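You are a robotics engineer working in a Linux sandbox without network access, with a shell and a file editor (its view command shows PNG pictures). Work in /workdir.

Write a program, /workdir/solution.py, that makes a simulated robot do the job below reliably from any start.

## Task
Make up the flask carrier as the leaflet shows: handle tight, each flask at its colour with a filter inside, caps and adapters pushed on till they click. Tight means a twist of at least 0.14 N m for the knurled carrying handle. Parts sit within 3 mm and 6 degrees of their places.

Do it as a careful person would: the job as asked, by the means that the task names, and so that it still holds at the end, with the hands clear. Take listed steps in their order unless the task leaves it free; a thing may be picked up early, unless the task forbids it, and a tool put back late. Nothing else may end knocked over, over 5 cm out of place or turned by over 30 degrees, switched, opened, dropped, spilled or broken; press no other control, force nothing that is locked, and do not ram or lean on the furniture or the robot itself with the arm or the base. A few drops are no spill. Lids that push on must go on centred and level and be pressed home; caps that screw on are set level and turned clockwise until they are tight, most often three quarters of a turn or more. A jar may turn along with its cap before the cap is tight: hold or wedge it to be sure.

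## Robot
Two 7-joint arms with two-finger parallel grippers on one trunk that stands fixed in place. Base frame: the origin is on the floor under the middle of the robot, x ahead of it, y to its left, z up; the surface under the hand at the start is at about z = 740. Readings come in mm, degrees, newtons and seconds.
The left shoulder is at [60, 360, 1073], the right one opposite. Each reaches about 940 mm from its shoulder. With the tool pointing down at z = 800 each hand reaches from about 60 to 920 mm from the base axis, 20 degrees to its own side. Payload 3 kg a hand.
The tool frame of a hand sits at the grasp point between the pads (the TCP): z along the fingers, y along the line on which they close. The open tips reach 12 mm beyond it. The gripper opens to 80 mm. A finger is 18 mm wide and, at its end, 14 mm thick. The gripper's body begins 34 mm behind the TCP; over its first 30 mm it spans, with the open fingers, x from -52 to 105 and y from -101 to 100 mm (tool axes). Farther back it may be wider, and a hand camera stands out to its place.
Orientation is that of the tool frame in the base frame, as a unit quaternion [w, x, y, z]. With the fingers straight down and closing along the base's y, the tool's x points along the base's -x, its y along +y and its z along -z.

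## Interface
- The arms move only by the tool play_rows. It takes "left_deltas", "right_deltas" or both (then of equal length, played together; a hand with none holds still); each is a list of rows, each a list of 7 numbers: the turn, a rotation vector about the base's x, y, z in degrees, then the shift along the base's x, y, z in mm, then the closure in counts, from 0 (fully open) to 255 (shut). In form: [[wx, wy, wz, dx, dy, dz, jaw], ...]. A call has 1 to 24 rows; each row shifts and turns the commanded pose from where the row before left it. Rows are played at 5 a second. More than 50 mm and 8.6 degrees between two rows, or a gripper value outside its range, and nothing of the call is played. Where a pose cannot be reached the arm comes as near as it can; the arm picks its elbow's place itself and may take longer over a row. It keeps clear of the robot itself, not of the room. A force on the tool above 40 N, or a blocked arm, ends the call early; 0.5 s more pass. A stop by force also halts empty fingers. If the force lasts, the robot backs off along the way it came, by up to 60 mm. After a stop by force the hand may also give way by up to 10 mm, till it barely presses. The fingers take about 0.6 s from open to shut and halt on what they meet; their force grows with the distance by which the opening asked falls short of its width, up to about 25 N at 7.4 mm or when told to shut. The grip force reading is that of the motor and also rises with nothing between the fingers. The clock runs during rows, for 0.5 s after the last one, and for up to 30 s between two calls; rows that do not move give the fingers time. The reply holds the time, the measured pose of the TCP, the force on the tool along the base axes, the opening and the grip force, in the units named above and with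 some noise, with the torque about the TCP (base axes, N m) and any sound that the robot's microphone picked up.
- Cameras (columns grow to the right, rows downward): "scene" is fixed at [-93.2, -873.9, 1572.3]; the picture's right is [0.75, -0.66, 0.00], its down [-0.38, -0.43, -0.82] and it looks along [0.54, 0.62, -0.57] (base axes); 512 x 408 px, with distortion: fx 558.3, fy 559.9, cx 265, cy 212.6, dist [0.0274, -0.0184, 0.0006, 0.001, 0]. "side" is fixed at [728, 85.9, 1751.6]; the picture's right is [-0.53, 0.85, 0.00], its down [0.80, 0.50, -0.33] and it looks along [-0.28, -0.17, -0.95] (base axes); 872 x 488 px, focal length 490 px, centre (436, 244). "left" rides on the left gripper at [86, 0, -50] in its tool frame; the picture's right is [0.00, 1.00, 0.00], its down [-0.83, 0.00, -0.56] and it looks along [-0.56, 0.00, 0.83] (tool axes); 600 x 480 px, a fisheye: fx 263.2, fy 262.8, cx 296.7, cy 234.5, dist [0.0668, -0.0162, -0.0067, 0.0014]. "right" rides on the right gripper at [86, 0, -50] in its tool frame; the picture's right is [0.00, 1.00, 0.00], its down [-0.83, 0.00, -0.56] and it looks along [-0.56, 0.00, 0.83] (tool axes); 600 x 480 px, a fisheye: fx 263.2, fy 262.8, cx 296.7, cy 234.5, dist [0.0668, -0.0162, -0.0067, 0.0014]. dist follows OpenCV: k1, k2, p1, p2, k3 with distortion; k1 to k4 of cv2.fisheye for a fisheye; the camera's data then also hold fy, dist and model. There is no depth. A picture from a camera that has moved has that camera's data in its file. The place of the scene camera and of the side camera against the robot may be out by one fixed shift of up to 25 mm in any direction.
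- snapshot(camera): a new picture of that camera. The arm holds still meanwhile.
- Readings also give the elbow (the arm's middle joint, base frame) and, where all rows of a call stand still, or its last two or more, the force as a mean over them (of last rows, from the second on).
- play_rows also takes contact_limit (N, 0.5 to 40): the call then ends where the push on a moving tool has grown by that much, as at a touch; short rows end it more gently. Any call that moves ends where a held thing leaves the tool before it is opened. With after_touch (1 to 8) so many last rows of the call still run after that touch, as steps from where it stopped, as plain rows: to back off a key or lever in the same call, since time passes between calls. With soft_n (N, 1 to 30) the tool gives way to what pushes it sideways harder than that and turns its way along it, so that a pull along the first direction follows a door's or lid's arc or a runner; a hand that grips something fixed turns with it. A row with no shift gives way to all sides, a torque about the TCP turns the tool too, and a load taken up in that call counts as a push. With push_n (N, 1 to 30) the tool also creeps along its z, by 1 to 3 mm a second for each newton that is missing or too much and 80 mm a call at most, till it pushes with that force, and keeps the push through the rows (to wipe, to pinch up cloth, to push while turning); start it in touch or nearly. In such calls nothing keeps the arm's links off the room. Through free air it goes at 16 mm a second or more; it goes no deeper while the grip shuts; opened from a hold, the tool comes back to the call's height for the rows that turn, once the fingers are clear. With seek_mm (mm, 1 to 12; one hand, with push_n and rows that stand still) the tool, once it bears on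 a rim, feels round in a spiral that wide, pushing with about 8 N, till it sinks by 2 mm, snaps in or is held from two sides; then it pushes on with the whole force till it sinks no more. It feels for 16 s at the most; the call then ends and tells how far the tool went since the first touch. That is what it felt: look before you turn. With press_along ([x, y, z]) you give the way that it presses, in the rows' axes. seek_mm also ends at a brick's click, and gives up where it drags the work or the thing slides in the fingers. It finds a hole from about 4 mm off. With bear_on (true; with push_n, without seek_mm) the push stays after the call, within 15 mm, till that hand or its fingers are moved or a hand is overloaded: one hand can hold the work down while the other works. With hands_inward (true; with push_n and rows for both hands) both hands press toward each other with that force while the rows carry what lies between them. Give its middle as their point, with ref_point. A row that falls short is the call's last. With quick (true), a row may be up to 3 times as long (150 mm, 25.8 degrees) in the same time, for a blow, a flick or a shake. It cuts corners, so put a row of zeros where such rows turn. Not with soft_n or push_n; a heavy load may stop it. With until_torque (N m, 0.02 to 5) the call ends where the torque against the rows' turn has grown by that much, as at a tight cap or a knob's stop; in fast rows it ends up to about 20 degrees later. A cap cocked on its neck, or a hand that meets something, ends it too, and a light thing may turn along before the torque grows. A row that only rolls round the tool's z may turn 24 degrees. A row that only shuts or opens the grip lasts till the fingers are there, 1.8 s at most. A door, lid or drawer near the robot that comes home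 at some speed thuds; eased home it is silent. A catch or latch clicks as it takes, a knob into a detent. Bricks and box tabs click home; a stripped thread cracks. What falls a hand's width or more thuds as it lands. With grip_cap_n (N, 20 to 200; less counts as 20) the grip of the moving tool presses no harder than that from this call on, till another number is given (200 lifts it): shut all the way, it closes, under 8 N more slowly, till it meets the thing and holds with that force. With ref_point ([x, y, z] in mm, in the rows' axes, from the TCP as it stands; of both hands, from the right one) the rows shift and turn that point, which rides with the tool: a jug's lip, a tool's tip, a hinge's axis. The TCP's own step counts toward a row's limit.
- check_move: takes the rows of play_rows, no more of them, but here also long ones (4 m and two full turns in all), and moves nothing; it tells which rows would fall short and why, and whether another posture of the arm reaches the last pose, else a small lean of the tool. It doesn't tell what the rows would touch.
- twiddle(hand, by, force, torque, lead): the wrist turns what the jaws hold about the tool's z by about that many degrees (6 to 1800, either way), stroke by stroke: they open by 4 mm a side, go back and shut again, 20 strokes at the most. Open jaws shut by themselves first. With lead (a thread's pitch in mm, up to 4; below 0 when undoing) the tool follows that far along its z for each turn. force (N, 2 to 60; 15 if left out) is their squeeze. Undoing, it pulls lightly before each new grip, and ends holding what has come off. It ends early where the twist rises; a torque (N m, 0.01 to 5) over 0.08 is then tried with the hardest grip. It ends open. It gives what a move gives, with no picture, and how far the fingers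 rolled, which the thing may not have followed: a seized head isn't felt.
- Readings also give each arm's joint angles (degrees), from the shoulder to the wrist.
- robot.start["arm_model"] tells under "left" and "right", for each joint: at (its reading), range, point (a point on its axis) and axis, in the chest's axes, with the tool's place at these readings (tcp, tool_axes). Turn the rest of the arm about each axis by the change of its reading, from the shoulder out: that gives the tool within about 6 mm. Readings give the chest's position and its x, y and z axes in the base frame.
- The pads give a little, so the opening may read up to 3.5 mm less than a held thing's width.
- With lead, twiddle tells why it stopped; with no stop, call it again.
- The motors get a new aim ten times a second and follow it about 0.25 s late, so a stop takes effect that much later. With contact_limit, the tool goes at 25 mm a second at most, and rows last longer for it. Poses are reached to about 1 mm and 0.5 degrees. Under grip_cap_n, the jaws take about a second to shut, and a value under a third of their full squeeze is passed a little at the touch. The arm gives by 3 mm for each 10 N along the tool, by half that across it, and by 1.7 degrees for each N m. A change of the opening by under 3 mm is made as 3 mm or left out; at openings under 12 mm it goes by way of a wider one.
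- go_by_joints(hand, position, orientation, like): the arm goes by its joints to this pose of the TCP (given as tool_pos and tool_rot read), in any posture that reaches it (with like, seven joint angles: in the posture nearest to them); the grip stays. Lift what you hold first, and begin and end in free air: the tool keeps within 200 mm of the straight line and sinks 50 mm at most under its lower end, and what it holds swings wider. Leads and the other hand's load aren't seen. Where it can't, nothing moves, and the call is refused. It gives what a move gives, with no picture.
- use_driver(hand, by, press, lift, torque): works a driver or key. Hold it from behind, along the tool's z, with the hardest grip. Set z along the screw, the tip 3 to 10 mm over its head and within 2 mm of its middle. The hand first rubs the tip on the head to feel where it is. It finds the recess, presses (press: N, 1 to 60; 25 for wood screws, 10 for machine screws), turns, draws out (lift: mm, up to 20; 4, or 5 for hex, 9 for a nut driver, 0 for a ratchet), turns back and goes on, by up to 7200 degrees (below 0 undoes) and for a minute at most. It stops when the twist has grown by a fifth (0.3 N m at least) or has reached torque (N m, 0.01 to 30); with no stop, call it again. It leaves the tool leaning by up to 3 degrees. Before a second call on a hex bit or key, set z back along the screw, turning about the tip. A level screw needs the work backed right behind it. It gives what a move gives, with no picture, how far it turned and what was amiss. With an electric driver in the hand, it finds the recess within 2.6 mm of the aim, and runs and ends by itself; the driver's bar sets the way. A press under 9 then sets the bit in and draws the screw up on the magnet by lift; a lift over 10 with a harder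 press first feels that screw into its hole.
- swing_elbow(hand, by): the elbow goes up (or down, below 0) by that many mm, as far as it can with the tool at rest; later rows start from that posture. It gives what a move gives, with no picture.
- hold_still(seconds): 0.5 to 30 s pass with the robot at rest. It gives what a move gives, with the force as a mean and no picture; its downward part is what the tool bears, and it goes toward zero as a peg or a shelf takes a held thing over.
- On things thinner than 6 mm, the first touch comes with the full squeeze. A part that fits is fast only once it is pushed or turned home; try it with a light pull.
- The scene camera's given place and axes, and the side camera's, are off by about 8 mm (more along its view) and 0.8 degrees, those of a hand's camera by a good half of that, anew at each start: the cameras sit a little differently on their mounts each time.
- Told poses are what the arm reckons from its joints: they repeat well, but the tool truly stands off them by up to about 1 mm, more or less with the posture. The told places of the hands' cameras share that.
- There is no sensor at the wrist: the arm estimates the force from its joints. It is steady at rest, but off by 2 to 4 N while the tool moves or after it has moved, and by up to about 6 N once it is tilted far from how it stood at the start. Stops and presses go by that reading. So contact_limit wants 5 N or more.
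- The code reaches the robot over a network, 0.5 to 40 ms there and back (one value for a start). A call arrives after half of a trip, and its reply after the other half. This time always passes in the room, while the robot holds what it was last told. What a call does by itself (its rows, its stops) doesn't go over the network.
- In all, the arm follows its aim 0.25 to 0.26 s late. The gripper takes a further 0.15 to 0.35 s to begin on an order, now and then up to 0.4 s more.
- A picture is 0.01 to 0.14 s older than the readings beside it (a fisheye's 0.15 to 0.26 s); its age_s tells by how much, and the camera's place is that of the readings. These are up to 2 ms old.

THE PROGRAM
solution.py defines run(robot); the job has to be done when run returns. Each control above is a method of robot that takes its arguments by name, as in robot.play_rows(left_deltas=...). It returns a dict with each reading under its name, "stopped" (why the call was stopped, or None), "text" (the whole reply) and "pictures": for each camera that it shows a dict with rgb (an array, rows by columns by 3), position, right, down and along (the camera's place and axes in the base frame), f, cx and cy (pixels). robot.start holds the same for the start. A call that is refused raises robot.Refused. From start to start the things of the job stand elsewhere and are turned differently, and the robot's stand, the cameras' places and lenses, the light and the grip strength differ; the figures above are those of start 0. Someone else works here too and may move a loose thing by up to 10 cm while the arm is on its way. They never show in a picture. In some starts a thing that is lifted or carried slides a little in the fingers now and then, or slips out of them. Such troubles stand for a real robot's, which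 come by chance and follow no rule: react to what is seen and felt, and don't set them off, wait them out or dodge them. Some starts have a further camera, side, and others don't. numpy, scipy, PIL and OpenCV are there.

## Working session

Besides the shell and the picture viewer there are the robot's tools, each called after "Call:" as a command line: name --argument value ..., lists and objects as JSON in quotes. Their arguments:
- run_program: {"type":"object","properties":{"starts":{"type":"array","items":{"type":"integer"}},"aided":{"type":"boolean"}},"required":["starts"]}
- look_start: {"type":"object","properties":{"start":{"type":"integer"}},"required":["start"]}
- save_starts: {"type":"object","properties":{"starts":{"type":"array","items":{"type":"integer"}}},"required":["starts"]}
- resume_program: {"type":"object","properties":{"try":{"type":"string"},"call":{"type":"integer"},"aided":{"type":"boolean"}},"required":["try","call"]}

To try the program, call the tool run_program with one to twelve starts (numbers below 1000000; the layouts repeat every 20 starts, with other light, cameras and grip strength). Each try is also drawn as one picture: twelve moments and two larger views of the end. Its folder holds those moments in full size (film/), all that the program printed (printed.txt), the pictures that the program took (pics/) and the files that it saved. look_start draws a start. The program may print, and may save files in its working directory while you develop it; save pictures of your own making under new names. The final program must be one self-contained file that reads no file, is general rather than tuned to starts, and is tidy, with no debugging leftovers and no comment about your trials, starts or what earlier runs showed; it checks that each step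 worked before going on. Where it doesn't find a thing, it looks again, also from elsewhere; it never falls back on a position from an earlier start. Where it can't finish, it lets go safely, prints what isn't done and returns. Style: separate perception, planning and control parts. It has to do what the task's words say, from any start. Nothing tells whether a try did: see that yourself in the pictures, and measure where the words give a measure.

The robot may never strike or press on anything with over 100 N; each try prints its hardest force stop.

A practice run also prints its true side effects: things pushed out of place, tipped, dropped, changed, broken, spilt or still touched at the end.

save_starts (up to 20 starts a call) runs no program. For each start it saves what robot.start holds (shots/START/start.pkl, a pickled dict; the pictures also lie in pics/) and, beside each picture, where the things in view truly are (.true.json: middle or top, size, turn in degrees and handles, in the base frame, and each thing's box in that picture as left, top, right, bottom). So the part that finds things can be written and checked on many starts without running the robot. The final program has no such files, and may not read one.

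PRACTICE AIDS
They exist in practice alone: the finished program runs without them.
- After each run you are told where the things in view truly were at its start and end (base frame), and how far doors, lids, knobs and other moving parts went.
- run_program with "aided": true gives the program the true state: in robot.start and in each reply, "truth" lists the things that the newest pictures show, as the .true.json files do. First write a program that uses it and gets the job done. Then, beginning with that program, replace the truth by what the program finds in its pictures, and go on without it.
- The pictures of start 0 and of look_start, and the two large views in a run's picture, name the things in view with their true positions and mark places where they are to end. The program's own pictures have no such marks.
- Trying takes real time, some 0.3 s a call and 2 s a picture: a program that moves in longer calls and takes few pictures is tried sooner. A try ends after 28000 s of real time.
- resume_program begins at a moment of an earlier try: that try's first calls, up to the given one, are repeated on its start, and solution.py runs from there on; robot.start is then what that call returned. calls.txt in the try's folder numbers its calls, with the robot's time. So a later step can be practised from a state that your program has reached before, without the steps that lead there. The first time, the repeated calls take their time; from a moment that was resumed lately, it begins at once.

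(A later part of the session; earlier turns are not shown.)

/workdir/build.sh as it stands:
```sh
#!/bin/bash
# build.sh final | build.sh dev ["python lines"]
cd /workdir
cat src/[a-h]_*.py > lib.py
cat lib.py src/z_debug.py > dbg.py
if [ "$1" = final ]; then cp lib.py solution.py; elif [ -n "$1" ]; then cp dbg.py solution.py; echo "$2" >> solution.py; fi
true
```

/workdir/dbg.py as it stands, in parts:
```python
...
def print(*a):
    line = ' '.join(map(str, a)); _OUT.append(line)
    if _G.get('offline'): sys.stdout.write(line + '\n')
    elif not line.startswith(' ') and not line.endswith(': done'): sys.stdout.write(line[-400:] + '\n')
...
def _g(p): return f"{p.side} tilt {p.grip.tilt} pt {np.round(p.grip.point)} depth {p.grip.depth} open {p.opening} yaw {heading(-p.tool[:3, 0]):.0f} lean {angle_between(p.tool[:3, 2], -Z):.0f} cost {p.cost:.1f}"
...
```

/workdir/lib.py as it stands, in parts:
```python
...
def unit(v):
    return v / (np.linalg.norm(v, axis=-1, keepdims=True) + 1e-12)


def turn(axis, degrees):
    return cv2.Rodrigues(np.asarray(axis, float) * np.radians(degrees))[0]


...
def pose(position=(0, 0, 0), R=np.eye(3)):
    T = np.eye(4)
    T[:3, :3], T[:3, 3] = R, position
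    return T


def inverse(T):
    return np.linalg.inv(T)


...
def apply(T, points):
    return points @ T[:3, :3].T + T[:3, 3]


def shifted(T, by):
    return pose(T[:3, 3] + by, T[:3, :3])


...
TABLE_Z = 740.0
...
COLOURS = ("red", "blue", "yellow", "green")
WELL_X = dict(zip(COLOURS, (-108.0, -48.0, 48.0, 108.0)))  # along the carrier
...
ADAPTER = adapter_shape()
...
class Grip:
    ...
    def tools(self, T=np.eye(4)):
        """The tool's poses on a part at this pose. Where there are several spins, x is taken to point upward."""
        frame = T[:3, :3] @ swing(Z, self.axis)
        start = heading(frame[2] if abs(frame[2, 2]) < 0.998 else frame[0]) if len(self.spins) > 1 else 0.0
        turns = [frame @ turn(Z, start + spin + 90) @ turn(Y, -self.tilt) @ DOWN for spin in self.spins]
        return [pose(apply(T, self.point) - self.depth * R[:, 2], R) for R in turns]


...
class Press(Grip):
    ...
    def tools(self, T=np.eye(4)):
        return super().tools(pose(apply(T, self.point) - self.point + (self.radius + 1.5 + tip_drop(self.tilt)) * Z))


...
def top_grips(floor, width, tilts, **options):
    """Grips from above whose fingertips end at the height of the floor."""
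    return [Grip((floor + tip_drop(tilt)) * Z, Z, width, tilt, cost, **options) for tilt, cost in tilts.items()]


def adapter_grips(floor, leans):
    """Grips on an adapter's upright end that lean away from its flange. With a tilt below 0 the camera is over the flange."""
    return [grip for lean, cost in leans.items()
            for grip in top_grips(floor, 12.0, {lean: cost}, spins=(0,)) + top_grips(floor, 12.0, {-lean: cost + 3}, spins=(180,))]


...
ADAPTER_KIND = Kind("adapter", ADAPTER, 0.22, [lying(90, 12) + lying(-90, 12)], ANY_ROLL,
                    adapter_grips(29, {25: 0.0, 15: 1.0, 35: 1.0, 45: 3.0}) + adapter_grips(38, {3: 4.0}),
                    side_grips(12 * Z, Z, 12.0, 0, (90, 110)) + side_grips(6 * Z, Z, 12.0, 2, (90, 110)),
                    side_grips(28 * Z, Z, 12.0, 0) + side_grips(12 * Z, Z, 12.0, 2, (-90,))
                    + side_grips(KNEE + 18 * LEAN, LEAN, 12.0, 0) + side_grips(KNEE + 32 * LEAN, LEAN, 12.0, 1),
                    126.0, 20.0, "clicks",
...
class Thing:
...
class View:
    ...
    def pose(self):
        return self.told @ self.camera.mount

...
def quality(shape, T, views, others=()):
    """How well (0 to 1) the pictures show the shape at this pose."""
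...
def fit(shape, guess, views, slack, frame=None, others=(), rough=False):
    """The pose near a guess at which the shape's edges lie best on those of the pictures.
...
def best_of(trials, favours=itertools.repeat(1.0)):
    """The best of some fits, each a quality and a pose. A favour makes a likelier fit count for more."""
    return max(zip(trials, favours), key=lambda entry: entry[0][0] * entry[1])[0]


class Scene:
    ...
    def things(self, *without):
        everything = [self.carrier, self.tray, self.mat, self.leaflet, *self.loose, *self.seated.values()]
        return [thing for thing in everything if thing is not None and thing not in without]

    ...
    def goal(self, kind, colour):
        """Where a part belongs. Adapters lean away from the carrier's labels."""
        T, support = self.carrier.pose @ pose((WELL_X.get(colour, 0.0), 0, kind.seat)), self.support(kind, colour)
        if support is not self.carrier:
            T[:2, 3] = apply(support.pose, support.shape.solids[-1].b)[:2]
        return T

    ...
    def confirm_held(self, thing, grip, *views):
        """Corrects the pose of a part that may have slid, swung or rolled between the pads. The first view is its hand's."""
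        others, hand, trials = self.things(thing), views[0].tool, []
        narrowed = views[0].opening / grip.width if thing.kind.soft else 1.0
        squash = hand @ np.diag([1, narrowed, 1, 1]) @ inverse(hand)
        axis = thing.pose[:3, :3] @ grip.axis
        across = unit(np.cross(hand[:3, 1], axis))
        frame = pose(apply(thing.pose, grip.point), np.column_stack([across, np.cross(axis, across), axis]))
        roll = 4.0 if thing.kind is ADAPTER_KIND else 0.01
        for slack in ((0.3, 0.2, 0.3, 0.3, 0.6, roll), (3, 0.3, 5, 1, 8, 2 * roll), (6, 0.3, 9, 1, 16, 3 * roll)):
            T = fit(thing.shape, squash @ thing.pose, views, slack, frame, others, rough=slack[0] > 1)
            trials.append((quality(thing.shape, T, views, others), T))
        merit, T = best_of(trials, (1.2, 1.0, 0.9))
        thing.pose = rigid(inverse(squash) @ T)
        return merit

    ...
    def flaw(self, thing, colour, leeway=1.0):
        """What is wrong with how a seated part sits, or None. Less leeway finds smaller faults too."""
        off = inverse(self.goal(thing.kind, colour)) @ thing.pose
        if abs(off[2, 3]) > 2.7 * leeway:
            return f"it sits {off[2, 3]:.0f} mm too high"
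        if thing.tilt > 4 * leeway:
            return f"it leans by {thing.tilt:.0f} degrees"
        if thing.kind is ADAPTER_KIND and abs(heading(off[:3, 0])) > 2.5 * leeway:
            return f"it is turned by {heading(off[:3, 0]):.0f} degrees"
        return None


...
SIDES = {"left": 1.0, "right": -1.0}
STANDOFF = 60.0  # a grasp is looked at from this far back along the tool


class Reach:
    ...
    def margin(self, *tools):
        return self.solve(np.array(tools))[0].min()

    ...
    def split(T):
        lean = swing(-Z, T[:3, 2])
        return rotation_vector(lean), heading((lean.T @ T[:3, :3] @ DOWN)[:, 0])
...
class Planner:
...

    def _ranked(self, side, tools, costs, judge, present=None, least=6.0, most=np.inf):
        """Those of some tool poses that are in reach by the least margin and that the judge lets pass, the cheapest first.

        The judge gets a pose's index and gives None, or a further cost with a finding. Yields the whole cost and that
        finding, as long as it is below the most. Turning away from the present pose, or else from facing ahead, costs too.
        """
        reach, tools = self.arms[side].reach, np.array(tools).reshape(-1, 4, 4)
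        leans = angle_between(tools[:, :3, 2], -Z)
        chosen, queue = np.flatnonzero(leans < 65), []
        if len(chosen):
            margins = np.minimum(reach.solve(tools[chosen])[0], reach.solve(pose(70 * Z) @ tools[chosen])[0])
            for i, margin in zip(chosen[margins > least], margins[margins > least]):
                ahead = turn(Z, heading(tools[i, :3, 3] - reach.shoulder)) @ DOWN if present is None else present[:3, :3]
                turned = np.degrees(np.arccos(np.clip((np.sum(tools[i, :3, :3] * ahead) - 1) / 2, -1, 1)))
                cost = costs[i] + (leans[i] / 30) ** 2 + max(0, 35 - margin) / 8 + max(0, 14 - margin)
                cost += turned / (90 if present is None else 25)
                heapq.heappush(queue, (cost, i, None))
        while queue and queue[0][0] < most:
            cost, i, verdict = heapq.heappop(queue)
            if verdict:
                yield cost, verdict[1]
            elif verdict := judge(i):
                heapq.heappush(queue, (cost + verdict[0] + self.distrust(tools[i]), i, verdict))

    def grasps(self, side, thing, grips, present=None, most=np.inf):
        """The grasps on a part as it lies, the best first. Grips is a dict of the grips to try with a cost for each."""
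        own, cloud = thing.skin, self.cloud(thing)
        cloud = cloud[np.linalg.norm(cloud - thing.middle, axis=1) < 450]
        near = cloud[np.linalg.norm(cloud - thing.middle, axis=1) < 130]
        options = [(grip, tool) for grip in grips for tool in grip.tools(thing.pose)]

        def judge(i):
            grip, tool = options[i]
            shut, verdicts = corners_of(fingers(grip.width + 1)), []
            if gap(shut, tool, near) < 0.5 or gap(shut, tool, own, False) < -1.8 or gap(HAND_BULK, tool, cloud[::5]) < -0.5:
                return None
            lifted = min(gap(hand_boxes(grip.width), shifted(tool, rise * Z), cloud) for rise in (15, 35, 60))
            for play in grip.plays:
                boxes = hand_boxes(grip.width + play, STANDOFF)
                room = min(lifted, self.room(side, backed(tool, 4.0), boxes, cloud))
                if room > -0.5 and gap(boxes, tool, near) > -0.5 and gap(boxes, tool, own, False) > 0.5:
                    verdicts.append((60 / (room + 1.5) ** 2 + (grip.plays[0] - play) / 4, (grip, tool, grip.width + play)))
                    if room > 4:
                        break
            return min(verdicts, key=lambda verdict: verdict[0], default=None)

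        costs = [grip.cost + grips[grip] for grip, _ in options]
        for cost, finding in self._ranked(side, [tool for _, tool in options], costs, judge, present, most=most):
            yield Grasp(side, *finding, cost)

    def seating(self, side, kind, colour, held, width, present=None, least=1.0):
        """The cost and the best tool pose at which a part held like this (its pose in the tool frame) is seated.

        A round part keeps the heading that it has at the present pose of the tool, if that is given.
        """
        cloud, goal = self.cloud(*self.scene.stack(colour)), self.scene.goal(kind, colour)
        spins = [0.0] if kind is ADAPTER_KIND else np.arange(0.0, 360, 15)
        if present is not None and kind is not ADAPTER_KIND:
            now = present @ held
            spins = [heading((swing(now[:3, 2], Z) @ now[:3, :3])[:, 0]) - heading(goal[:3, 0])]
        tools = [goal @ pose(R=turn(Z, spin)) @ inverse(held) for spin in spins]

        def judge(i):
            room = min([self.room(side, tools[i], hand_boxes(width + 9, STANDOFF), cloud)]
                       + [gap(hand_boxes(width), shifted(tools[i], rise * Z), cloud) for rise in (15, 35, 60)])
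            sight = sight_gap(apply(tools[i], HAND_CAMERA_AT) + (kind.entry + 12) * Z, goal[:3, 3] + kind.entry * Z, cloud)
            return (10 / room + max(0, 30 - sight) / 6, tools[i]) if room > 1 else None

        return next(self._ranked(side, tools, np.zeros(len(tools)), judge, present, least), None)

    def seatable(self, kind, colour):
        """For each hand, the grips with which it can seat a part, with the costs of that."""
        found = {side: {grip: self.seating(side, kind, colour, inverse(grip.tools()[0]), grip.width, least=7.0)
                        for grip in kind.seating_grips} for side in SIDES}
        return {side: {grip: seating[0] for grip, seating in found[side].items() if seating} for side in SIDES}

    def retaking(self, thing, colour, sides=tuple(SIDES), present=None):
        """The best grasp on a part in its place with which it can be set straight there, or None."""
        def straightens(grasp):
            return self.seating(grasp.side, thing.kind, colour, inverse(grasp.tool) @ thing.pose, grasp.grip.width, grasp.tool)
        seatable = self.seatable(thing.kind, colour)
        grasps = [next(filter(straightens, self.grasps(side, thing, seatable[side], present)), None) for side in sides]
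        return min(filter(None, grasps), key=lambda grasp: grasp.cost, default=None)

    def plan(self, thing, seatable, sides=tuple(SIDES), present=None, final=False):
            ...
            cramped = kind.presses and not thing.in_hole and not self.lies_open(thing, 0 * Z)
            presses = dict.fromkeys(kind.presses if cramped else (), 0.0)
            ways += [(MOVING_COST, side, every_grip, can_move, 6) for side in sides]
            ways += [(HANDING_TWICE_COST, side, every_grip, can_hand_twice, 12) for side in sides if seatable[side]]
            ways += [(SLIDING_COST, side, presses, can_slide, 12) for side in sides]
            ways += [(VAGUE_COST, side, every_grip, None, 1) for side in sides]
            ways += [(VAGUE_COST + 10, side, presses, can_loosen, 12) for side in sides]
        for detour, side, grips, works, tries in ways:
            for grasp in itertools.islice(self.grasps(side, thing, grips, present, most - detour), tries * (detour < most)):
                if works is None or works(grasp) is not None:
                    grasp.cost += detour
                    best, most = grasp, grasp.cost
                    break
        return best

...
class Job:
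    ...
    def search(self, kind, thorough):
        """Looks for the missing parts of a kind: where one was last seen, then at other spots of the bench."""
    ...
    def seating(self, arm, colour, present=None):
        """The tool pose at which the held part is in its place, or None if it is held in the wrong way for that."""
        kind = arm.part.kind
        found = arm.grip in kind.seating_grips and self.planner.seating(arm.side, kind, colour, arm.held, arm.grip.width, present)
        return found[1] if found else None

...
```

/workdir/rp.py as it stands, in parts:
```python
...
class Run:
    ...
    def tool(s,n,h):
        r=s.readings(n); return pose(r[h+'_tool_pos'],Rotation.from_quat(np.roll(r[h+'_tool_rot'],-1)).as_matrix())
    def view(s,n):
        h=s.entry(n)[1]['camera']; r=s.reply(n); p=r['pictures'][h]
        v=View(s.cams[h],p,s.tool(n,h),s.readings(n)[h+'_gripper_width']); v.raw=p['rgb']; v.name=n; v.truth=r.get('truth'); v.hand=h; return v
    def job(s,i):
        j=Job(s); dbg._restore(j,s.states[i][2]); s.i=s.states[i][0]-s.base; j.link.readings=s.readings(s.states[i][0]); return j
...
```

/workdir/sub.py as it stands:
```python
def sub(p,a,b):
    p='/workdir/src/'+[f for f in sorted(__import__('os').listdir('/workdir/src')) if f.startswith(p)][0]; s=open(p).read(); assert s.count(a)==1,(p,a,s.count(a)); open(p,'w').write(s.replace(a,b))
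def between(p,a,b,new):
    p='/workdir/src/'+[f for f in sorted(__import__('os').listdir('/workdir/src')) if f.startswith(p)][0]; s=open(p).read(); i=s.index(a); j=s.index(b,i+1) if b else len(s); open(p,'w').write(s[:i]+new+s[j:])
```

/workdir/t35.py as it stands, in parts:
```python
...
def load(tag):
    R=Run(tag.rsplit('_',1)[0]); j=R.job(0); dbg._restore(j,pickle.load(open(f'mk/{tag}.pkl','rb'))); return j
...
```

```bash
cd /workdir && grep -n "class Grip" src/b_models.py && sed -n '/^class Grip/,$p' src/b_models.py
```

```text
209:class Grip:
class Grip:
    """A way to pinch a part round one of its axes. Tilt 0 takes it from above, 90 from the side."""
    point: np.ndarray  # on that axis, between the pads
    axis: np.ndarray
    width: float
    tilt: float
    cost: float
    spins: tuple = tuple(range(0, 360, 15))  # round the axis; at 0 the fingers close along the part's x
    depth: float = 0.0  # how far beyond the TCP the point lies
    plays: tuple = (18, 12, 7)  # by how much the fingers may open wider than the part

    def tools(self, T=np.eye(4)):
        """The tool's poses on a part at this pose. Where there are several spins, x is taken to point upward."""
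        frame = T[:3, :3] @ swing(Z, self.axis)
        start = heading(frame[2] if abs(frame[2, 2]) < 0.998 else frame[0]) if len(self.spins) > 1 else 0.0
        turns = [frame @ turn(Z, start + spin + 90) @ turn(Y, -self.tilt) @ DOWN for spin in self.spins]
        return [pose(apply(T, self.point) - self.depth * R[:, 2], R) for R in turns]


@dataclass(frozen=True, eq=False)
class Press(Grip):
    """The shut fingertips, set from above on a lying part to slide it along the bench."""
    radius: float = 0.0  # of the part at the point

    def tools(self, T=np.eye(4)):
        return super().tools(pose(apply(T, self.point) - self.point + (self.radius + 1.5 + tip_drop(self.tilt)) * Z))


def tip_drop(tilt):
    """How far below the TCP the fingertips end."""
    return 12 * np.cos(np.radians(tilt)) + 9 * abs(np.sin(np.radians(tilt)))


def top_grips(floor, width, tilts, **options):
    """Grips from above whose fingertips end at the height of the floor."""
    return [Grip((floor + tip_drop(tilt)) * Z, Z, width, tilt, cost, **options) for tilt, cost in tilts.items()]


def adapter_grips(floor, leans):
    """Grips on an adapter's upright end that lean away from its flange. With a tilt below 0 the camera is over the flange."""
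    return [grip for lean, cost in leans.items()
            for grip in top_grips(floor, 12.0, {lean: cost}, spins=(0,)) + top_grips(floor, 12.0, {-lean: cost + 3}, spins=(180,))]


def side_grips(point, axis, width, cost, tilts=(90, 70, 110, -90, -70, -110), depths=(0, 4, 6, 7.5)):
    """Grips across an axis. With a tilt above 0 the hand's camera is on the side of the axis's start."""
    rolls = tuple(base + roll for base in (90, 270) for roll in range(-30, 31, 10))
    return [Grip(point, axis, width, tilt, cost + depth / 2 + abs(abs(tilt) - 90) / 8, rolls, depth)
            for tilt in tilts for depth in depths]


def presses(point, radius, cost):
    return [Press(point, Z, 0.0, tilt, cost + abs(tilt) / 10, tuple(range(0, 360, 20)), plays=(1,), radius=radius)
            for tilt in (0, 15, -15, 30, -30)]


@dataclass(frozen=True, eq=False)
class Kind:
    """A sort of part: how it looks and lies, how it may be held, and how it sits on the carrier."""
    name: str
    shape: Shape
    sure: float  # the quality from which it counts as seen
    rests: list  # groups of orientations in which it lies as a rule, the likeliest first
    tumbles: list  # the orientations that it may have after a fall or a push
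    seating_grips: list  # with these it can be put in its place
    passing_grips: list  # these leave room for the other hand to take it in a seating grip
    moving_grips: list  # with these it can only be moved into the open
    seat: float  # height of its origin over the bench when in place
    entry: float  # how far above that it first meets what takes it
    fastening: str  # "rests", "clicks" or "screws"
    spare: float = 0.0  # it is let go this far above its seat
    soft: bool = False  # it goes oval between the pads
    presses: list = ()  # with these it can be slid out of a place that is too narrow for a grip

    @property
    def grips(self):
        return self.seating_grips + self.passing_grips + self.moving_grips


LEANS = {0: 0.0, 12: 0.6, -12: 0.8, 25: 1.5, -25: 2.0, 35: 3.0, -35: 4.0, 45: 5.0, -45: 6.0}
UPRIGHT = [np.eye(3)]
ANY_TILT = [R for tilt in range(20, 170, 20) for R in lying(tilt, 18)] + [DOWN]
ANY_ROLL = [R @ turn(Y, tilt) @ roll @ turn(X, 22.5) for R in yaws(15, 0, 180) for tilt in range(54, 127, 18) for roll in yaws(30)]
HANDLE_KIND = Kind("handle", HANDLE, 0.24, [lying(86, 6)], ANY_TILT, top_grips(120, 29.5, {0: 0.0}),
                   side_grips(85 * Z, Z, 9.5, 1) + side_grips(60 * Z, Z, 9.5, 2),
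                   side_grips(132 * Z, Z, 29.5, 1), 22.0, 14.0, "screws",
                   presses=presses(90 * Z, 4.8, 0) + presses(55 * Z, 4.8, 1) + presses(132 * Z, 14.5, 1))
FLASK_KINDS = {colour: Kind(colour + " flask", shape, 0.22, [UPRIGHT, lying(90, 10)], ANY_TILT, top_grips(94, 30.5, LEANS),
                            side_grips(45 * Z, Z, 39.5, 1) + side_grips(25 * Z, Z, 39.5, 2),
                            side_grips(70 * Z, Z, 39.5, 1), 8.0, 28.0, "rests", 0.5)
               for colour, shape in FLASKS.items()}
FILTER_KIND = Kind("filter", FILTER, 0.38, [UPRIGHT, lying(90, 20)], ANY_TILT,
                   top_grips(5.5, 29.0, {0: 0.0, 12: 1.5, -12: 1.5, 25: 3.0, -25: 3.0, 45: 6.0, -45: 6.0})
                   + top_grips(9.0, 29.0, {0: 8.0, 25: 10.0}),
                   side_grips(9 * Z, Z, 29.0, 1) + [Grip(1 * Z, Z, 28.0, 180, 1.0)], [], 106.5, 7.5, "rests", 2.5)
CAP_KIND = Kind("cap", CAP, 0.25, [UPRIGHT, lying(90, 15)], ANY_TILT, top_grips(28, 23.0, LEANS),
                side_grips(12 * Z, Z, 47.0, 1), side_grips(37 * Z, Z, 23.0, 1), 100.0, 21.5, "clicks", soft=True)
ADAPTER_KIND = Kind("adapter", ADAPTER, 0.22, [lying(90, 12) + lying(-90, 12)], ANY_ROLL,
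                    adapter_grips(29, {25: 0.0, 15: 1.0, 35: 1.0, 45: 3.0}) + adapter_grips(38, {3: 4.0}),
                    side_grips(12 * Z, Z, 12.0, 0, (90, 110)) + side_grips(6 * Z, Z, 12.0, 2, (90, 110)),
                    side_grips(28 * Z, Z, 12.0, 0) + side_grips(12 * Z, Z, 12.0, 2, (-90,))
                    + side_grips(KNEE + 18 * LEAN, LEAN, 12.0, 0) + side_grips(KNEE + 32 * LEAN, LEAN, 12.0, 1),
                    126.0, 20.0, "clicks",
                    presses=presses(KNEE + 2 * (LEAN - Z), 6.0, 0) + presses(25 * Z, 6.0, 2) + presses(KNEE + 22 * LEAN, 6.0, 2))


def toppled(shape, T, surface):
    """The pose at which a shape comes to rest from a given one. Surface gives the height of what is under some points."""
    for most in np.geomspace(14, 0.7, 14):
        points = apply(T, shape.skin)
        centre = points.mean(axis=0)
        levers = np.radians(points - centre)
        rises = np.column_stack([np.ones(len(points)), levers[:, 1], -levers[:, 0]])
        step = linprog([1, 0, 0], -rises, points[:, 2] - surface(points), bounds=[(None, None)] + [(-most, most)] * 2).x
        T = pose(centre + step[0] * Z, turn((*step[1:], 0), 1.0)) @ pose(-centre) @ T
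    return T


def resting_on(shape, R, place):
    """The pose at which a shape, turned as given, lies on a level surface with its middle over a place on it."""
    return pose(place - (R @ shape.middle) * (1, 1, 0) - (shape.skin @ R[2]).min() * Z, R)


@dataclass(eq=False)
class Thing:
    shape: Shape
    pose: np.ndarray
    kind: Kind = None
    in_hole: bool = False  # it stands in one of the holes of the tray's block

    @property
    def middle(self):
        return apply(self.pose, self.shape.middle)

    @property
    def skin(self):
        return apply(self.pose, self.shape.skin)

    @property
    def tilt(self):
        return angle_between(self.pose[:3, 2], Z)

    @property
    def sure(self):
        """The quality from which a loose part counts as seen; less is needed where it has but one way to stand."""
        return self.kind.sure * (0.6 if self.in_hole else 1.0)

    def holds(self, points):
        local = apply(inverse(self.pose), points)
        return np.any([solid.holds(local) for solid in self.shape.solids], axis=0)
```

```bash
cd /workdir && cat > t53.py <<'E'
from rp import *
import re
def held_fit(sc,thing,grip,view,rolls):
    others, hand, trials = sc.things(thing), view.tool, []
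    axis = thing.pose[:3, :3] @ grip.axis
    across = unit(np.cross(hand[:3, 1], axis))
    frame = pose(apply(thing.pose, grip.point), np.column_stack([across, np.cross(axis, across), axis]))
    for slack in ((0.3, 0.2, 0.3, 0.3, 0.6, rolls[0]), (3, 0.3, 5, 1, 8, rolls[1]), (6, 0.3, 9, 1, 16, rolls[2])):
        T = fit(thing.shape, thing.pose, [view], slack, frame, others, rough=slack[0] > 1)
        trials.append((quality(thing.shape, T, [view], others), T))
    merit, T = best_of(trials, (1.2, 1.0, 0.9))
    thing.pose=T
    return merit,[round(t[0],2) for t in trials]
for d in sorted(glob.glob('runs/02[2-9]_*')):
    name=os.path.basename(d)
    try: R=Run(name)
    except Exception as e: continue
    if R.base: continue
    txt=open(d+'/debug.txt').read().split('\n')
    grip=None; hs=[]
    for i,l in enumerate(txt):
        m=re.search(r'#(\d+).* took w ([\d.]+) F \S+ (\w+) tilt (\S+) pt \[(.*?)\]',l)
        if m: grip=(m[3],int(m[4]),float(m[5].split()[-1])); hs=[]
        if '== state' in l: step=l.split(': ')[-1]; sidx=int(re.search(r'state (\d+)',l)[1])
        m=re.search(r'#(\d+) t\d+ support cap',l)
        if m: hs.append(int(m[1]))
        m=re.search(r'#(\d+) t\d+ lower \S+ True',l)
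        if m and 'adapter' in step and len(hs)>=2:
            j=R.job(sidx); sc=j.scene; sc.loose=[]
            g=min(ADAPTER_KIND.seating_grips,key=lambda g:abs(g.tilt-grip[1]))
            out=f'{name} {step[11:]:6} {grip}'
            for rolls in ((4,8,12),(0.01,0.01,12)):
                held=inverse(g.tools()[0])
                for n in hs[-2:]:
                    v=R.view(n); th=Thing(ADAPTER,v.tool@held,ADAPTER_KIND)
                    q,qs=held_fit(sc,th,g,v,rolls); held=inverse(v.tool)@th.pose
                    r=np.degrees(np.arctan2(held[1,1],np.hypot(held[0,1],held[2,1])))
                    out+=f' | {r:5.1f} {qs}'
            print(out,flush=True)
E
OMP_NUM_THREADS=1 timeout 570 python3 t53.py 2>&1 | sed 's/np.float64//g; s/[()]//g' | tail -80
```

```text
022_start42 red    'right', 25, 44.0 |  -2.5 [0.35, 0.39, 0.46] |  -2.3 [0.36, 0.38, 0.43] |   8.7 [0.31, 0.4, 0.46] |   8.7 [0.47, 0.47, 0.45]
022_start42 blue   'left', -15, 43.0 |  -0.3 [0.5, 0.44, 0.19] |   0.7 [0.46, 0.5, 0.28] |  -0.0 [0.47, 0.53, 0.19] |  -0.0 [0.48, 0.47, 0.48]
022_start42 yellow 'left', -3, 50.0 |  -0.2 [0.32, 0.33, 0.34] |   0.3 [0.33, 0.48, 0.51] |  -0.0 [0.32, 0.44, 0.34] |  -0.0 [0.39, 0.46, 0.48]
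022_start45 red    'right', 25, 44.0 |  -2.3 [0.46, 0.52, 0.58] |  -1.0 [0.51, 0.52, 0.51] |  -0.0 [0.48, 0.53, 0.58] |  -0.0 [0.53, 0.52, 0.51]
022_start45 blue   'right', 25, 44.0 |  -1.1 [0.49, 0.57, 0.55] |  -1.1 [0.5, 0.55, 0.55] |  -0.0 [0.5, 0.56, 0.55] |   0.0 [0.51, 0.57, 0.56]
022_start45 yellow 'left', -15, 43.0 |  -0.2 [0.46, 0.45, 0.26] |  -0.0 [0.52, 0.55, 0.28] |   0.0 [0.46, 0.27, 0.26] |   0.0 [0.53, 0.54, 0.29]
022_start45 green  'left', -3, 50.0 |  -4.3 [0.51, 0.48, 0.51] |  -4.3 [0.48, 0.46, 0.53] |   0.0 [0.51, 0.46, 0.51] |   0.0 [0.49, 0.41, 0.42]
022_start48 blue   'right', 25, 44.0 |  -0.4 [0.51, 0.52, 0.41] |  -0.5 [0.54, 0.59, 0.59] |  -0.0 [0.51, 0.52, 0.41] |  -0.0 [0.55, 0.59, 0.6]
022_start48 yellow 'right', 25, 44.0 |  -0.5 [0.43, 0.52, 0.53] |  -0.1 [0.51, 0.5, 0.54] |  -0.0 [0.43, 0.52, 0.53] |   0.0 [0.51, 0.53, 0.54]
022_start56 red    'right', 25, 44.0 |   3.3 [0.47, 0.57, 0.54] |   8.7 [0.53, 0.62, 0.62] |   0.0 [0.4, 0.55, 0.54] |   0.0 [0.54, 0.56, 0.63]
022_start56 blue   'right', 25, 44.0 |   0.4 [0.45, 0.54, 0.51] |   0.3 [0.52, 0.47, 0.46] |  -0.0 [0.46, 0.57, 0.51] |  -0.0 [0.52, 0.49, 0.44]
022_start56 yellow 'left', -15, 43.0 |  -1.3 [0.39, 0.45, 0.27] |  -0.4 [0.38, 0.33, 0.5] |   0.0 [0.42, 0.49, 0.27] |   0.3 [0.38, 0.4, 0.53]
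023_start57 red    'right', 35, 42.0 | -17.5 [0.2, 0.43, 0.45] | -13.2 [0.39, 0.53, 0.51] | -18.9 [0.19, 0.3, 0.45] | -18.9 [0.44, 0.44, 0.51]
023_start57 blue   'right', 25, 44.0 |   1.1 [0.64, 0.65, 0.65] |   0.9 [0.62, 0.62, 0.46] |  -0.0 [0.63, 0.66, 0.65] |  -0.0 [0.61, 0.63, 0.66]
023_start57 yellow 'left', 15, 43.0 |   0.4 [0.65, 0.71, 0.45] |   0.5 [0.63, 0.64, 0.48] |   0.0 [0.65, 0.7, 0.45] |   0.0 [0.62, 0.64, 0.48]
023_start57 green  'left', 25, 44.0 |   2.3 [0.54, 0.63, 0.55] |   2.0 [0.62, 0.65, 0.43] |   0.0 [0.47, 0.59, 0.55] |   0.0 [0.62, 0.63, 0.55]
023_start58 red    'right', 15, 43.0 |  -0.4 [0.45, 0.44, 0.43] |  -0.4 [0.44, 0.43, 0.39] |   0.0 [0.44, 0.42, 0.43] |  -0.0 [0.44, 0.44, 0.4]
023_start59 red    'left', 25, 44.0 |   3.5 [0.6, 0.59, 0.39] |   2.9 [0.7, 0.72, 0.72] |   0.0 [0.5, 0.54, 0.39] |   0.0 [0.66, 0.69, 0.71]
023_start59 blue   'right', -15, 43.0 |   0.3 [0.59, 0.55, 0.25] |   0.2 [0.47, 0.56, 0.36] |   0.0 [0.57, 0.66, 0.25] |   0.0 [0.46, 0.48, 0.41]
023_start59 yellow 'left', 25, 44.0 |   2.8 [0.65, 0.65, 0.66] |   1.7 [0.65, 0.58, 0.56] |  -0.0 [0.57, 0.67, 0.66] |  -0.0 [0.64, 0.69, 0.55]
023_start59 green  'left', 25, 44.0 |   1.8 [0.66, 0.68, 0.67] |   1.5 [0.7, 0.72, 0.71] |   0.0 [0.64, 0.66, 0.67] |   0.0 [0.71, 0.73, 0.72]
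023_start68 red    'right', 25, 44.0 |  -0.3 [0.54, 0.57, 0.49] |  -0.5 [0.56, 0.53, 0.53] |  -0.0 [0.54, 0.57, 0.49] |  -0.0 [0.56, 0.56, 0.6]
023_start68 blue   'right', 25, 44.0 |   0.3 [0.47, 0.57, 0.56] |   0.1 [0.57, 0.63, 0.66] |  -0.0 [0.53, 0.58, 0.56] |   0.0 [0.55, 0.63, 0.54]
023_start68 yellow 'right', 25, 44.0 |  -1.0 [0.49, 0.6, 0.56] |  -0.5 [0.56, 0.52, 0.5] |   0.0 [0.5, 0.61, 0.56] |   0.0 [0.56, 0.52, 0.5]
023_start68 green  'right', 25, 44.0 |  -3.4 [0.48, 0.5, 0.55] |  -4.9 [0.49, 0.51, 0.52] |  -0.0 [0.43, 0.5, 0.55] |  -0.0 [0.53, 0.59, 0.52]
024_start76 red    'right', 25, 44.0 |   0.9 [0.53, 0.48, 0.48] |   1.1 [0.48, 0.43, 0.44] |  -0.0 [0.52, 0.43, 0.48] |  -0.0 [0.48, 0.46, 0.44]
024_start76 blue   'right', 25, 44.0 |  -2.2 [0.48, 0.53, 0.51] |  -1.5 [0.5, 0.52, 0.51] |  -0.1 [0.44, 0.55, 0.51] |  -0.1 [0.49, 0.52, 0.51]
024_start76 yellow 'left', 15, 43.0 |  -0.8 [0.51, 0.58, 0.55] |  -2.5 [0.48, 0.54, 0.52] |  -0.0 [0.5, 0.62, 0.55] |  -0.0 [0.55, 0.52, 0.45]
024_start76 green  'left', 25, 44.0 |   1.3 [0.6, 0.64, 0.62] |   1.2 [0.55, 0.54, 0.55] |  -0.0 [0.57, 0.61, 0.62] |  -0.0 [0.56, 0.48, 0.56]
024_start78 red    'right', 15, 43.0 |  -1.5 [0.46, 0.48, 0.48] |  -2.1 [0.43, 0.4, 0.39] |  -0.0 [0.44, 0.44, 0.48] |  -0.0 [0.41, 0.48, 0.28]
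024_start78 blue   'right', 3, 50.0 |  -1.3 [0.54, 0.59, 0.27] |  -1.6 [0.47, 0.44, 0.52] |  -0.0 [0.52, 0.57, 0.27] |  -0.0 [0.47, 0.46, 0.28]
024_start78 yellow 'right', 3, 50.0 |   1.2 [0.58, 0.59, 0.22] |   1.2 [0.51, 0.54, 0.29] |   0.0 [0.57, 0.54, 0.22] |   0.0 [0.5, 0.54, 0.23]
024_start78 green  'right', 3, 50.0 |  -0.1 [0.57, 0.6, 0.31] |   0.8 [0.53, 0.55, 0.09] |   0.0 [0.57, 0.62, 0.31] |   0.0 [0.5, 0.53, 0.17]
025_start69 red    'right', 15, 43.0 |   1.0 [0.68, 0.69, 0.77] |  -1.1 [0.72, 0.72, 0.64] |   0.0 [0.67, 0.72, 0.77] |   0.0 [0.72, 0.66, 0.64]
025_start69 blue   'right', 25, 44.0 |  -1.8 [0.76, 0.79, 0.7] |  -1.0 [0.78, 0.73, 0.71] |  -0.0 [0.72, 0.8, 0.7] |   0.0 [0.77, 0.82, 0.7]
025_start69 yellow 'right', 25, 44.0 |   1.2 [0.78, 0.79, 0.73] |   1.5 [0.79, 0.8, 0.71] |   0.0 [0.77, 0.77, 0.73] |   0.0 [0.77, 0.8, 0.71]
025_start69 green  'left', -15, 43.0 |   1.1 [0.52, 0.45, 0.18] |   1.7 [0.51, 0.23, 0.33] |  -0.0 [0.51, 0.48, 0.18] |  -0.0 [0.47, 0.44, 0.26]
025_start71 red    'right', -15, 43.0 |   1.1 [0.49, 0.74, 0.71] |   1.3 [0.58, 0.55, 0.34] |   0.0 [0.5, 0.75, 0.71] |   0.0 [0.57, 0.54, 0.63]
025_start71 blue   'right', -25, 44.0 |   1.3 [0.73, 0.77, 0.37] |   1.7 [0.71, 0.48, 0.47] |   0.0 [0.66, 0.45, 0.37] |   0.0 [0.68, 0.7, 0.48]
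025_start71 yellow 'left', 15, 43.0 |  -1.6 [0.48, 0.57, 0.62] |  -1.8 [0.53, 0.55, 0.57] |  -0.0 [0.48, 0.56, 0.62] |  -0.0 [0.52, 0.57, 0.52]
025_start71 green  'right', 25, 44.0 |   0.5 [0.45, 0.47, 0.47] |   0.9 [0.55, 0.48, 0.56] |   0.0 [0.45, 0.45, 0.47] |   0.0 [0.53, 0.58, 0.56]
025_start73 red    'right', 25, 44.0 |  -1.7 [0.73, 0.79, 0.7] |  -1.4 [0.74, 0.79, 0.66] |  -0.0 [0.71, 0.79, 0.7] |  -0.0 [0.74, 0.79, 0.66]
025_start73 blue   'right', 25, 44.0 |   0.2 [0.83, 0.85, 0.85] |   0.3 [0.81, 0.83, 0.84] |   0.0 [0.82, 0.85, 0.85] |   0.0 [0.81, 0.83, 0.84]
025_start73 yellow 'right', 25, 44.0 |   0.1 [0.72, 0.77, 0.77] |  -0.5 [0.69, 0.75, 0.76] |   0.0 [0.71, 0.77, 0.77] |   0.0 [0.69, 0.74, 0.75]
025_start73 green  'right', 25, 44.0 |  -0.4 [0.76, 0.81, 0.67] |  -0.6 [0.79, 0.82, 0.68] |  -0.0 [0.75, 0.81, 0.67] |  -0.0 [0.78, 0.82, 0.8]
025_start74 red    'right', 3, 50.0 |  -0.6 [0.57, 0.58, 0.48] |  -1.2 [0.56, 0.61, 0.62] |  -0.0 [0.59, 0.58, 0.48] |  -0.0 [0.57, 0.61, 0.62]
025_start74 blue   'right', -25, 44.0 |  -2.1 [0.7, 0.74, 0.74] |  -1.5 [0.62, 0.72, 0.26] |  -0.0 [0.43, 0.73, 0.74] |  -0.0 [0.68, 0.72, 0.68]
025_start74 yellow 'right', -25, 44.0 |  -1.4 [0.63, 0.8, 0.17] |  -1.8 [0.82, 0.82, 0.22] |  -0.0 [0.66, 0.8, 0.17] |  -0.0 [0.74, 0.79, 0.32]
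025_start74 green  'left', 25, 44.0 |  -0.7 [0.57, 0.62, 0.61] |  -0.8 [0.55, 0.62, 0.61] |  -0.0 [0.56, 0.61, 0.61] |  -0.0 [0.55, 0.62, 0.58]
027_start100 red    'left', 25, 44.0 |   1.9 [0.65, 0.66, 0.67] |   1.9 [0.65, 0.67, 0.67] |   0.0 [0.62, 0.66, 0.67] |   0.0 [0.63, 0.68, 0.67]
027_start100 blue   'left', 25, 44.0 |   0.7 [0.5, 0.62, 0.57] |   1.5 [0.61, 0.6, 0.51] |   0.0 [0.51, 0.63, 0.57] |   0.0 [0.6, 0.6, 0.58]
027_start100 yellow 'left', 25, 44.0 |   0.0 [0.61, 0.51, 0.53] |   0.0 [0.65, 0.66, 0.53] |   0.0 [0.62, 0.66, 0.53] |   0.0 [0.66, 0.66, 0.54]
027_start100 green  'left', 25, 44.0 |   0.3 [0.56, 0.42, 0.4] |  -0.9 [0.55, 0.57, 0.48] |   0.0 [0.57, 0.59, 0.4] |   0.0 [0.54, 0.54, 0.48]
027_start102 red    'right', 25, 44.0 |  -0.9 [0.55, 0.5, 0.46] |  -0.1 [0.53, 0.56, 0.49] |  -0.0 [0.55, 0.57, 0.46] |  -0.0 [0.52, 0.56, 0.48]
027_start102 blue   'left', -15, 43.0 |  -2.1 [0.45, 0.41, 0.19] |  -4.6 [0.51, 0.21, 0.31] |  -0.0 [0.48, 0.57, 0.19] |  -0.0 [0.47, 0.07, 0.23]
027_start102 yellow 'right', 25, 44.0 |  -2.7 [0.46, 0.43, 0.41] |  -1.0 [0.55, 0.55, 0.47] |   0.0 [0.43, 0.52, 0.41] |   0.0 [0.53, 0.54, 0.47]
027_start102 green  'left', -3, 50.0 |  -5.6 [0.39, 0.47, 0.48] |  -5.3 [0.46, 0.38, 0.38] |   0.0 [0.37, 0.44, 0.48] |   0.0 [0.49, 0.49, 0.5]
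027_start103 red    'right', 3, 50.0 |  -0.1 [0.52, 0.58, 0.53] |   0.2 [0.61, 0.69, 0.7] |  -0.0 [0.52, 0.59, 0.53] |   0.0 [0.6, 0.68, 0.7]
027_start103 blue   'right', 25, 44.0 |  -1.2 [0.63, 0.66, 0.51] |  -0.6 [0.61, 0.58, 0.55] |  -0.0 [0.64, 0.66, 0.51] |  -0.0 [0.62, 0.64, 0.56]
027_start103 yellow 'right', 25, 44.0 |   0.7 [0.65, 0.6, 0.49] |  -0.3 [0.63, 0.6, 0.42] |   0.0 [0.64, 0.67, 0.49] |   0.0 [0.62, 0.63, 0.42]
027_start103 green  'left', 25, 44.0 |  -3.0 [0.5, 0.65, 0.39] |  -2.8 [0.67, 0.67, 0.57] |  -0.0 [0.45, 0.49, 0.39] |  -0.0 [0.6, 0.64, 0.48]
027_start115 red    'right', -3, 50.0 |   1.6 [0.54, 0.44, 0.26] |   2.4 [0.52, 0.4, 0.41] |  -0.0 [0.53, 0.48, 0.26] |   0.0 [0.5, 0.5, 0.37]
027_start115 blue   'right', -15, 43.0 |   0.5 [0.39, 0.17, 0.18] |  -0.6 [0.37, 0.15, 0.3] |  -0.0 [0.4, 0.15, 0.18] |  -0.0 [0.38, 0.21, 0.34]
027_start115 yellow 'left', 15, 43.0 |  -0.0 [0.48, 0.55, 0.55] |  -1.2 [0.42, 0.42, 0.42] |   0.0 [0.48, 0.55, 0.55] |   0.0 [0.41, 0.47, 0.38]
027_start115 green  'left', 25, 44.0 |  -1.9 [0.51, 0.47, 0.49] |  -0.7 [0.56, 0.53, 0.54] |  -0.0 [0.47, 0.53, 0.49] |  -0.0 [0.57, 0.57, 0.53]
```

```bash
cd /workdir && python3 - <<'E'
from rp import *
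R=Run('027_start115'); j=R.job(14); p=j.planner; th=j.scene.seated[ADAPTER_KIND,'red']
s=p.seatable(ADAPTER_KIND,'red'); print({h:{(g.tilt):round(c,1) for g,c in v.items()} for h,v in s.items()})
for h in SIDES:
    for g in ADAPTER_KIND.seating_grips:
        T=g.tools(th.pose)[0]; G=g.tools(j.scene.goal(ADAPTER_KIND,'red'))[0]
        print(h,g.tilt,round(j.arms[h].reach.margin(T,shifted(T,70*Z)),1),round(j.arms[h].reach.margin(G,shifted(G,70*Z)),1), len(list(p.grasps(h,th,{g:0.0}))))
E
```

```text
{'left': {}, 'right': {}}
left 25 -6.5 -10.5 0
left -25 -7.2 -8.0 0
left 15 -16.5 -13.9 0
left -15 -11.2 -16.4 0
left 35 -1.3 -5.0 0
left -35 -1.1 -3.4 0
left 45 2.1 -1.6 0
left -45 1.8 -1.6 0
left 3 -21.2 -25.2 0
left -3 -26.4 -22.8 0
right 25 -16.1 -21.5 0
right -25 -13.7 -16.2 0
right 15 -7.2 -11.3 0
right -15 -3.8 -5.3 0
right 35 -26.0 -31.9 0
right -35 -22.1 -26.7 0
right 45 -36.1 -42.2 0
right -45 -31.2 -37.1 0
right 3 -0.3 -3.4 0
right -3 5.1 6.8 0
```

```bash
cd /workdir && ls shots | tr '\n' ' '; python3 - <<'E'
from rp import *
import json
R=Run('027_start115'); j=R.job(14)
for s in range(20):
    f=glob.glob(f'shots/{s}/pics/*.true.json') or glob.glob(f'shots/{s}/*.true.json')
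    ts=[t for g in f for t in (lambda d:d if isinstance(d,list) else d.get('things',[]))(json.load(open(g))) if 'carrier' in t['name']]
    if not ts: print(s,'none',f); continue
    t=ts[0]; c=t.get('centre') or t.get('middle'); yaw=t.get('yaw',t.get('turn'))
    C=pose((c[0],c[1],TABLE_Z),turn(Z,yaw)); out=[]
    for col in COLOURS:
        G=C@pose((WELL_X[col],0,126)); best=(-99,)
        for h in SIDES:
            for g in ADAPTER_KIND.seating_grips:
                T=g.tools(G)[0]; best=max(best,(round(j.arms[h].reach.margin(T,shifted(T,70*Z))),h[0],g.tilt))
        out.append(best)
    print(s,np.round(c[:2]),round(yaw),out)
E
```

```text
0 1 10 11 12 13 14 15 16 17 18 19 2 3 4 5 6 7 8 9 0 [567.   0.] 150 [(49, 'r', -3), (64, 'r', -3), (67, 'l', 3), (68, 'l', 35)]
1 [542. -44.] 0 [(69, 'l', -3), (69, 'r', 3), (66, 'r', 15), (65, 'r', 15)]
2 [633. -36.] 28 [(67, 'r', 35), (66, 'r', 15), (38, 'r', 15), (11, 'l', -3)]
3 [554. -20.] 57 [(69, 'r', 3), (67, 'l', -3), (68, 'l', -3), (62, 'l', -3)]
4 [546.   7.] 7 [(69, 'r', 3), (69, 'l', -3), (68, 'r', 3), (59, 'r', 35)]
5 [662. 105.] 24 [(69, 'l', -3), (64, 'l', -3), (42, 'l', -3), (22, 'l', -3)]
6 [545. -63.] -153 [(66, 'l', 15), (66, 'r', -3), (69, 'r', -3), (68, 'r', -3)]
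7 [544.  63.] -70 [(67, 'l', 3), (69, 'l', -3), (66, 'l', -3), (68, 'l', -25)]
8 [654.   8.] -41 [(66, 'l', -3), (67, 'l', -3), (60, 'r', 15), (59, 'r', 25)]
9 [525. -67.] 9 [(66, 'r', 3), (69, 'l', -3), (67, 'r', 25), (68, 'r', 3)]
10 [463.  44.] 143 [(69, 'r', -3), (67, 'r', -15), (67, 'r', -15), (64, 'l', -45)]
11 [548. -69.] 143 [(64, 'r', -3), (70, 'r', -3), (69, 'r', -3), (69, 'r', -15)]
12 [652.  40.] -88 [(70, 'l', 3), (64, 'l', 3), (65, 'r', 15), (64, 'r', 3)]
13 [595. -89.] 0 [(69, 'l', -3), (68, 'r', 3), (67, 'r', 45), (60, 'r', 35)]
14 [570.  10.] -160 [(66, 'l', 15), (70, 'l', 3), (69, 'l', 3), (66, 'r', -3)]
15 [662. -62.] 171 [(8, 'r', -3), (32, 'r', -3), (68, 'r', -3), (65, 'r', -3)]
16 [581. -36.] 90 [(67, 'r', -3), (68, 'r', -15), (67, 'l', -3), (68, 'l', -15)]
17 [673.  59.] -116 [(62, 'l', 15), (61, 'l', 15), (63, 'r', -45), (68, 'r', -3)]
18 [582.  -4.] 111 [(63, 'r', -3), (67, 'r', -3), (69, 'l', 3), (69, 'l', -3)]
19 [602.   4.] 164 [(27, 'l', 45), (54, 'l', 35), (67, 'l', 15), (69, 'l', 3)]
```

```bash
cd /workdir && cat > e2.py <<'E'
from sub import *
sub('b_','''    plays: tuple = (18, 12, 7)  # by how much the fingers may open wider than the part
''','''    plays: tuple = (18, 12, 7)  # by how much the fingers may open wider than the part
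    squares: bool = False  # the pads span a bend of the part, so that it cannot roll between them
''')
between('b_','''    return [grip for lean, cost in leans.items()''','''def side_grips''','''    return [grip for lean, cost in leans.items() for tilts, spin in (({lean: cost}, 0), ({-lean: cost + 3}, 180))
            for grip in top_grips(floor, 12.0, tilts, spins=(spin,), squares=lean < 30)]


''')
sub('b_','''adapter_grips(29, {25: 0.0, 15: 1.0, 35: 1.0, 45: 3.0})''','''adapter_grips(29, {25: 0.0, 15: 1.0, 35: 4.0, 45: 6.0})''')
sub('d_','''        roll = 4.0 if thing.kind is ADAPTER_KIND else 0.01
''','''        roll = 4.0 if thing.kind is ADAPTER_KIND and not grip.squares else 0.01
''')
sub('d_','''> 2.5 * leeway''','''> 3.5 * leeway''')
sub('e_','''STANDOFF = 60.0  # a grasp is looked at from this far back along the tool
''','''STANDOFF = 60.0  # a grasp is looked at from this far back along the tool
AT_EASE, AT_A_PINCH = 6.0, -3.0  # the least margins of reach: as a rule, and where there is no other way
''')
sub('e_','''present=None, least=6.0, most=np.inf):''','''present=None, least=AT_EASE, most=np.inf):''')
sub('e_','''    def grasps(self, side, thing, grips, present=None, most=np.inf):''','''    def grasps(self, side, thing, grips, present=None, least=AT_EASE, most=np.inf):''')
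sub('e_','''costs, judge, present, most=most):''','''costs, judge, present, least, most):''')
sub('e_','''held, width, present=None, least=1.0):''','''held, width, present=None, least=AT_A_PINCH):''')
between('e_','''        found = {side: {grip: self.seating(''','''    def retaking''','''        for least in (AT_EASE, AT_A_PINCH + 3):
            found = {side: {grip: seating[0] for grip in kind.seating_grips
                            if (seating := self.seating(side, kind, colour, inverse(grip.tools()[0]), grip.width, None, least))}
                     for side in SIDES}
            if any(found.values()):
                break
        return found

''')
sub('e_','''self.grasps(side, thing, seatable[side], present)), None) for side in sides]''','''self.grasps(side, thing, seatable[side], present, AT_A_PINCH)), None)
                  for side in sides]''')
sub('e_','''            for grasp in itertools.islice(self.grasps(side, thing, grips, present, most - detour), tries * (detour < most)):''',
'''            grasps = self.grasps(side, thing, grips, present, most=most - detour)
            for grasp in itertools.islice(grasps, tries * (detour < most)):''')
E
python3 e2.py && ./build.sh dev "pass" && python3 - <<'E'
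from rp import *
R=Run('027_start115'); j=R.job(14); p=j.planner; th=j.scene.seated[ADAPTER_KIND,'red']
s=p.seatable(ADAPTER_KIND,'red'); print({h:{(g.tilt):round(c,1) for g,c in v.items()} for h,v in s.items()})
g=p.retaking(th,'red'); print(g and dbg._g(g))
E
grep -n -B7 -A6 "touched" runs/027_start102/debug.txt | cut -c1-200; grep -n -B7 -A6 "touched" runs/027_start100/debug.txt | cut -c1-200
```

```text
{'left': {}, 'right': {-3: np.float64(11.7)}}
right tilt -3 pt [ 0.  0. 50.] depth 0.0 open 30.0 yaw 84 lean 3 cost 32.2
183-   #612 t917 [play_rows] stopped=None heard=snap
184-   #616 t922 lower 0.4 True 934.4:2 932.1:2 929.9:2 927.6:2 925.7:2 923.8:3 922.0:6 919.0:4 916.0:6 915.3:9 914.8:11 914.7:12 914.1:14 910.3:8* 910.0:11 910.0:12 909.9:17 910.0:8 F [-0.5 -0.4  8. 
185-   #619 t925 seated adapter 2.4 q 0.53 dz 0.4  at [527.6 -69.  910.4] tilt 0.2
186-   #619 t925 == state 14: adapter at blue
187-   #619 t925 choose 4.9s right tilt 90 pt [ 0. 23. 70.] depth 7.5 open 30.0 yaw 74 lean 3 cost 35.9
188-   #625 t937 confirm True q 0.41 at [ 807.7 -239.5  748.1] tilt 89.9
189-   #628 t941 confirm True q 0.33 at [ 807.2 -239.5  748.2] tilt 90.2
190:adapter at blue: the hand touched 4 mm early
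191-   #634 t950 == state 15: adapter at blue
192-   #640 t957 discover adapter 3/3 13s
193-   #640 t957 choose 18.1s right tilt 90 pt [0. 0. 6.] depth 7.5 open 19.0 yaw 121 lean 3 cost 35.7
194-   #646 t982 confirm True q 0.34 at [ 807.  -238.9  748.1] tilt 90.0
195-   #652 t990 [play_rows] stopped=stopped in row 6 (right hand): the force on the tool changed by as much as was asked; the commanded pose now lies on the row's line, as far along as t heard=None
196:adapter at blue: the hand touched 5 mm early
197-   #654 t993 == state 16: adapter at blue
198-   #660 t1000 discover adapter 3/3 13s
199-   #660 t1000 choose 17.8s right tilt 90 pt [ 0.  0. 12.] depth 0 open 30.0 yaw -104 lean 7 cost 22.4
200-   #666 t1022 confirm True q 0.37 at [ 807.3 -240.1  748.2] tilt 90.0
201-   #669 t1025 confirm True q 0.35 at [ 806.6 -239.6  750.2] tilt 88.8
202-   #677 t1037 took w 11.3 F 24.0 right tilt -110 pt [ 0. 23. 70.] depth 6 open 24.0 yaw -104 lean 24 cost 37.6
255-   #827 t1192 [play_rows] stopped=None heard=snap
256-   #832 t1198 lower 1.4 True 933.7:0 931.5:-0 929.5:-1 927.3:0 925.6:1 924.1:3 920.3:4 917.3:4 915.8:8 915.4:11 914.9:13 912.1:9* 910.9:9 910.8:11 910.7:14 910.7:16 910.7:7 F [ 1.  -1.8  6.6]
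257-   #835 t1201 seated adapter 2.5 q 0.55 dz 0.4  at [516.1   9.3 910.5] tilt 0.2
258-   #835 t1201 == state 21: adapter at green
259-   #835 t1201 choose 1.4s right tilt -90 pt [ 0.  0. 12.] depth 7.5 open 30.0 yaw 47 lean 1 cost 35.4
260-   #843 t1214 confirm True q 0.33 at [ 677.  -325.1  748.2] tilt 90.1
261-   #846 t1219 [play_rows] stopped=stopped in row 5 (right hand): the force on the tool changed by as much as was asked; the commanded pose now lies on the row's line, as far along as t heard=None
262:adapter at green: the hand touched 4 mm early
263-   #848 t1222 == state 22: adapter at green
264-   #857 t1232 discover adapter 1/1 8s
265-   #857 t1232 choose 10.3s right tilt 0 pt [ 0.  1. 46.] depth 0.0 open 1.0 yaw 10 lean 0 cost 36.5
266-   #863 t1247 confirm True q 0.34 at [ 676.7 -325.1  748.2] tilt 89.9
267-   #867 t1255 [play_rows] stopped=stopped in row 3 (right hand): the force on the tool changed by as much as was asked; the commanded pose now lies on the row's line, as far along as t heard=None
268-   #872 t1262 slid [  8. -40.   0.] of [  8. -40.   0.]
```

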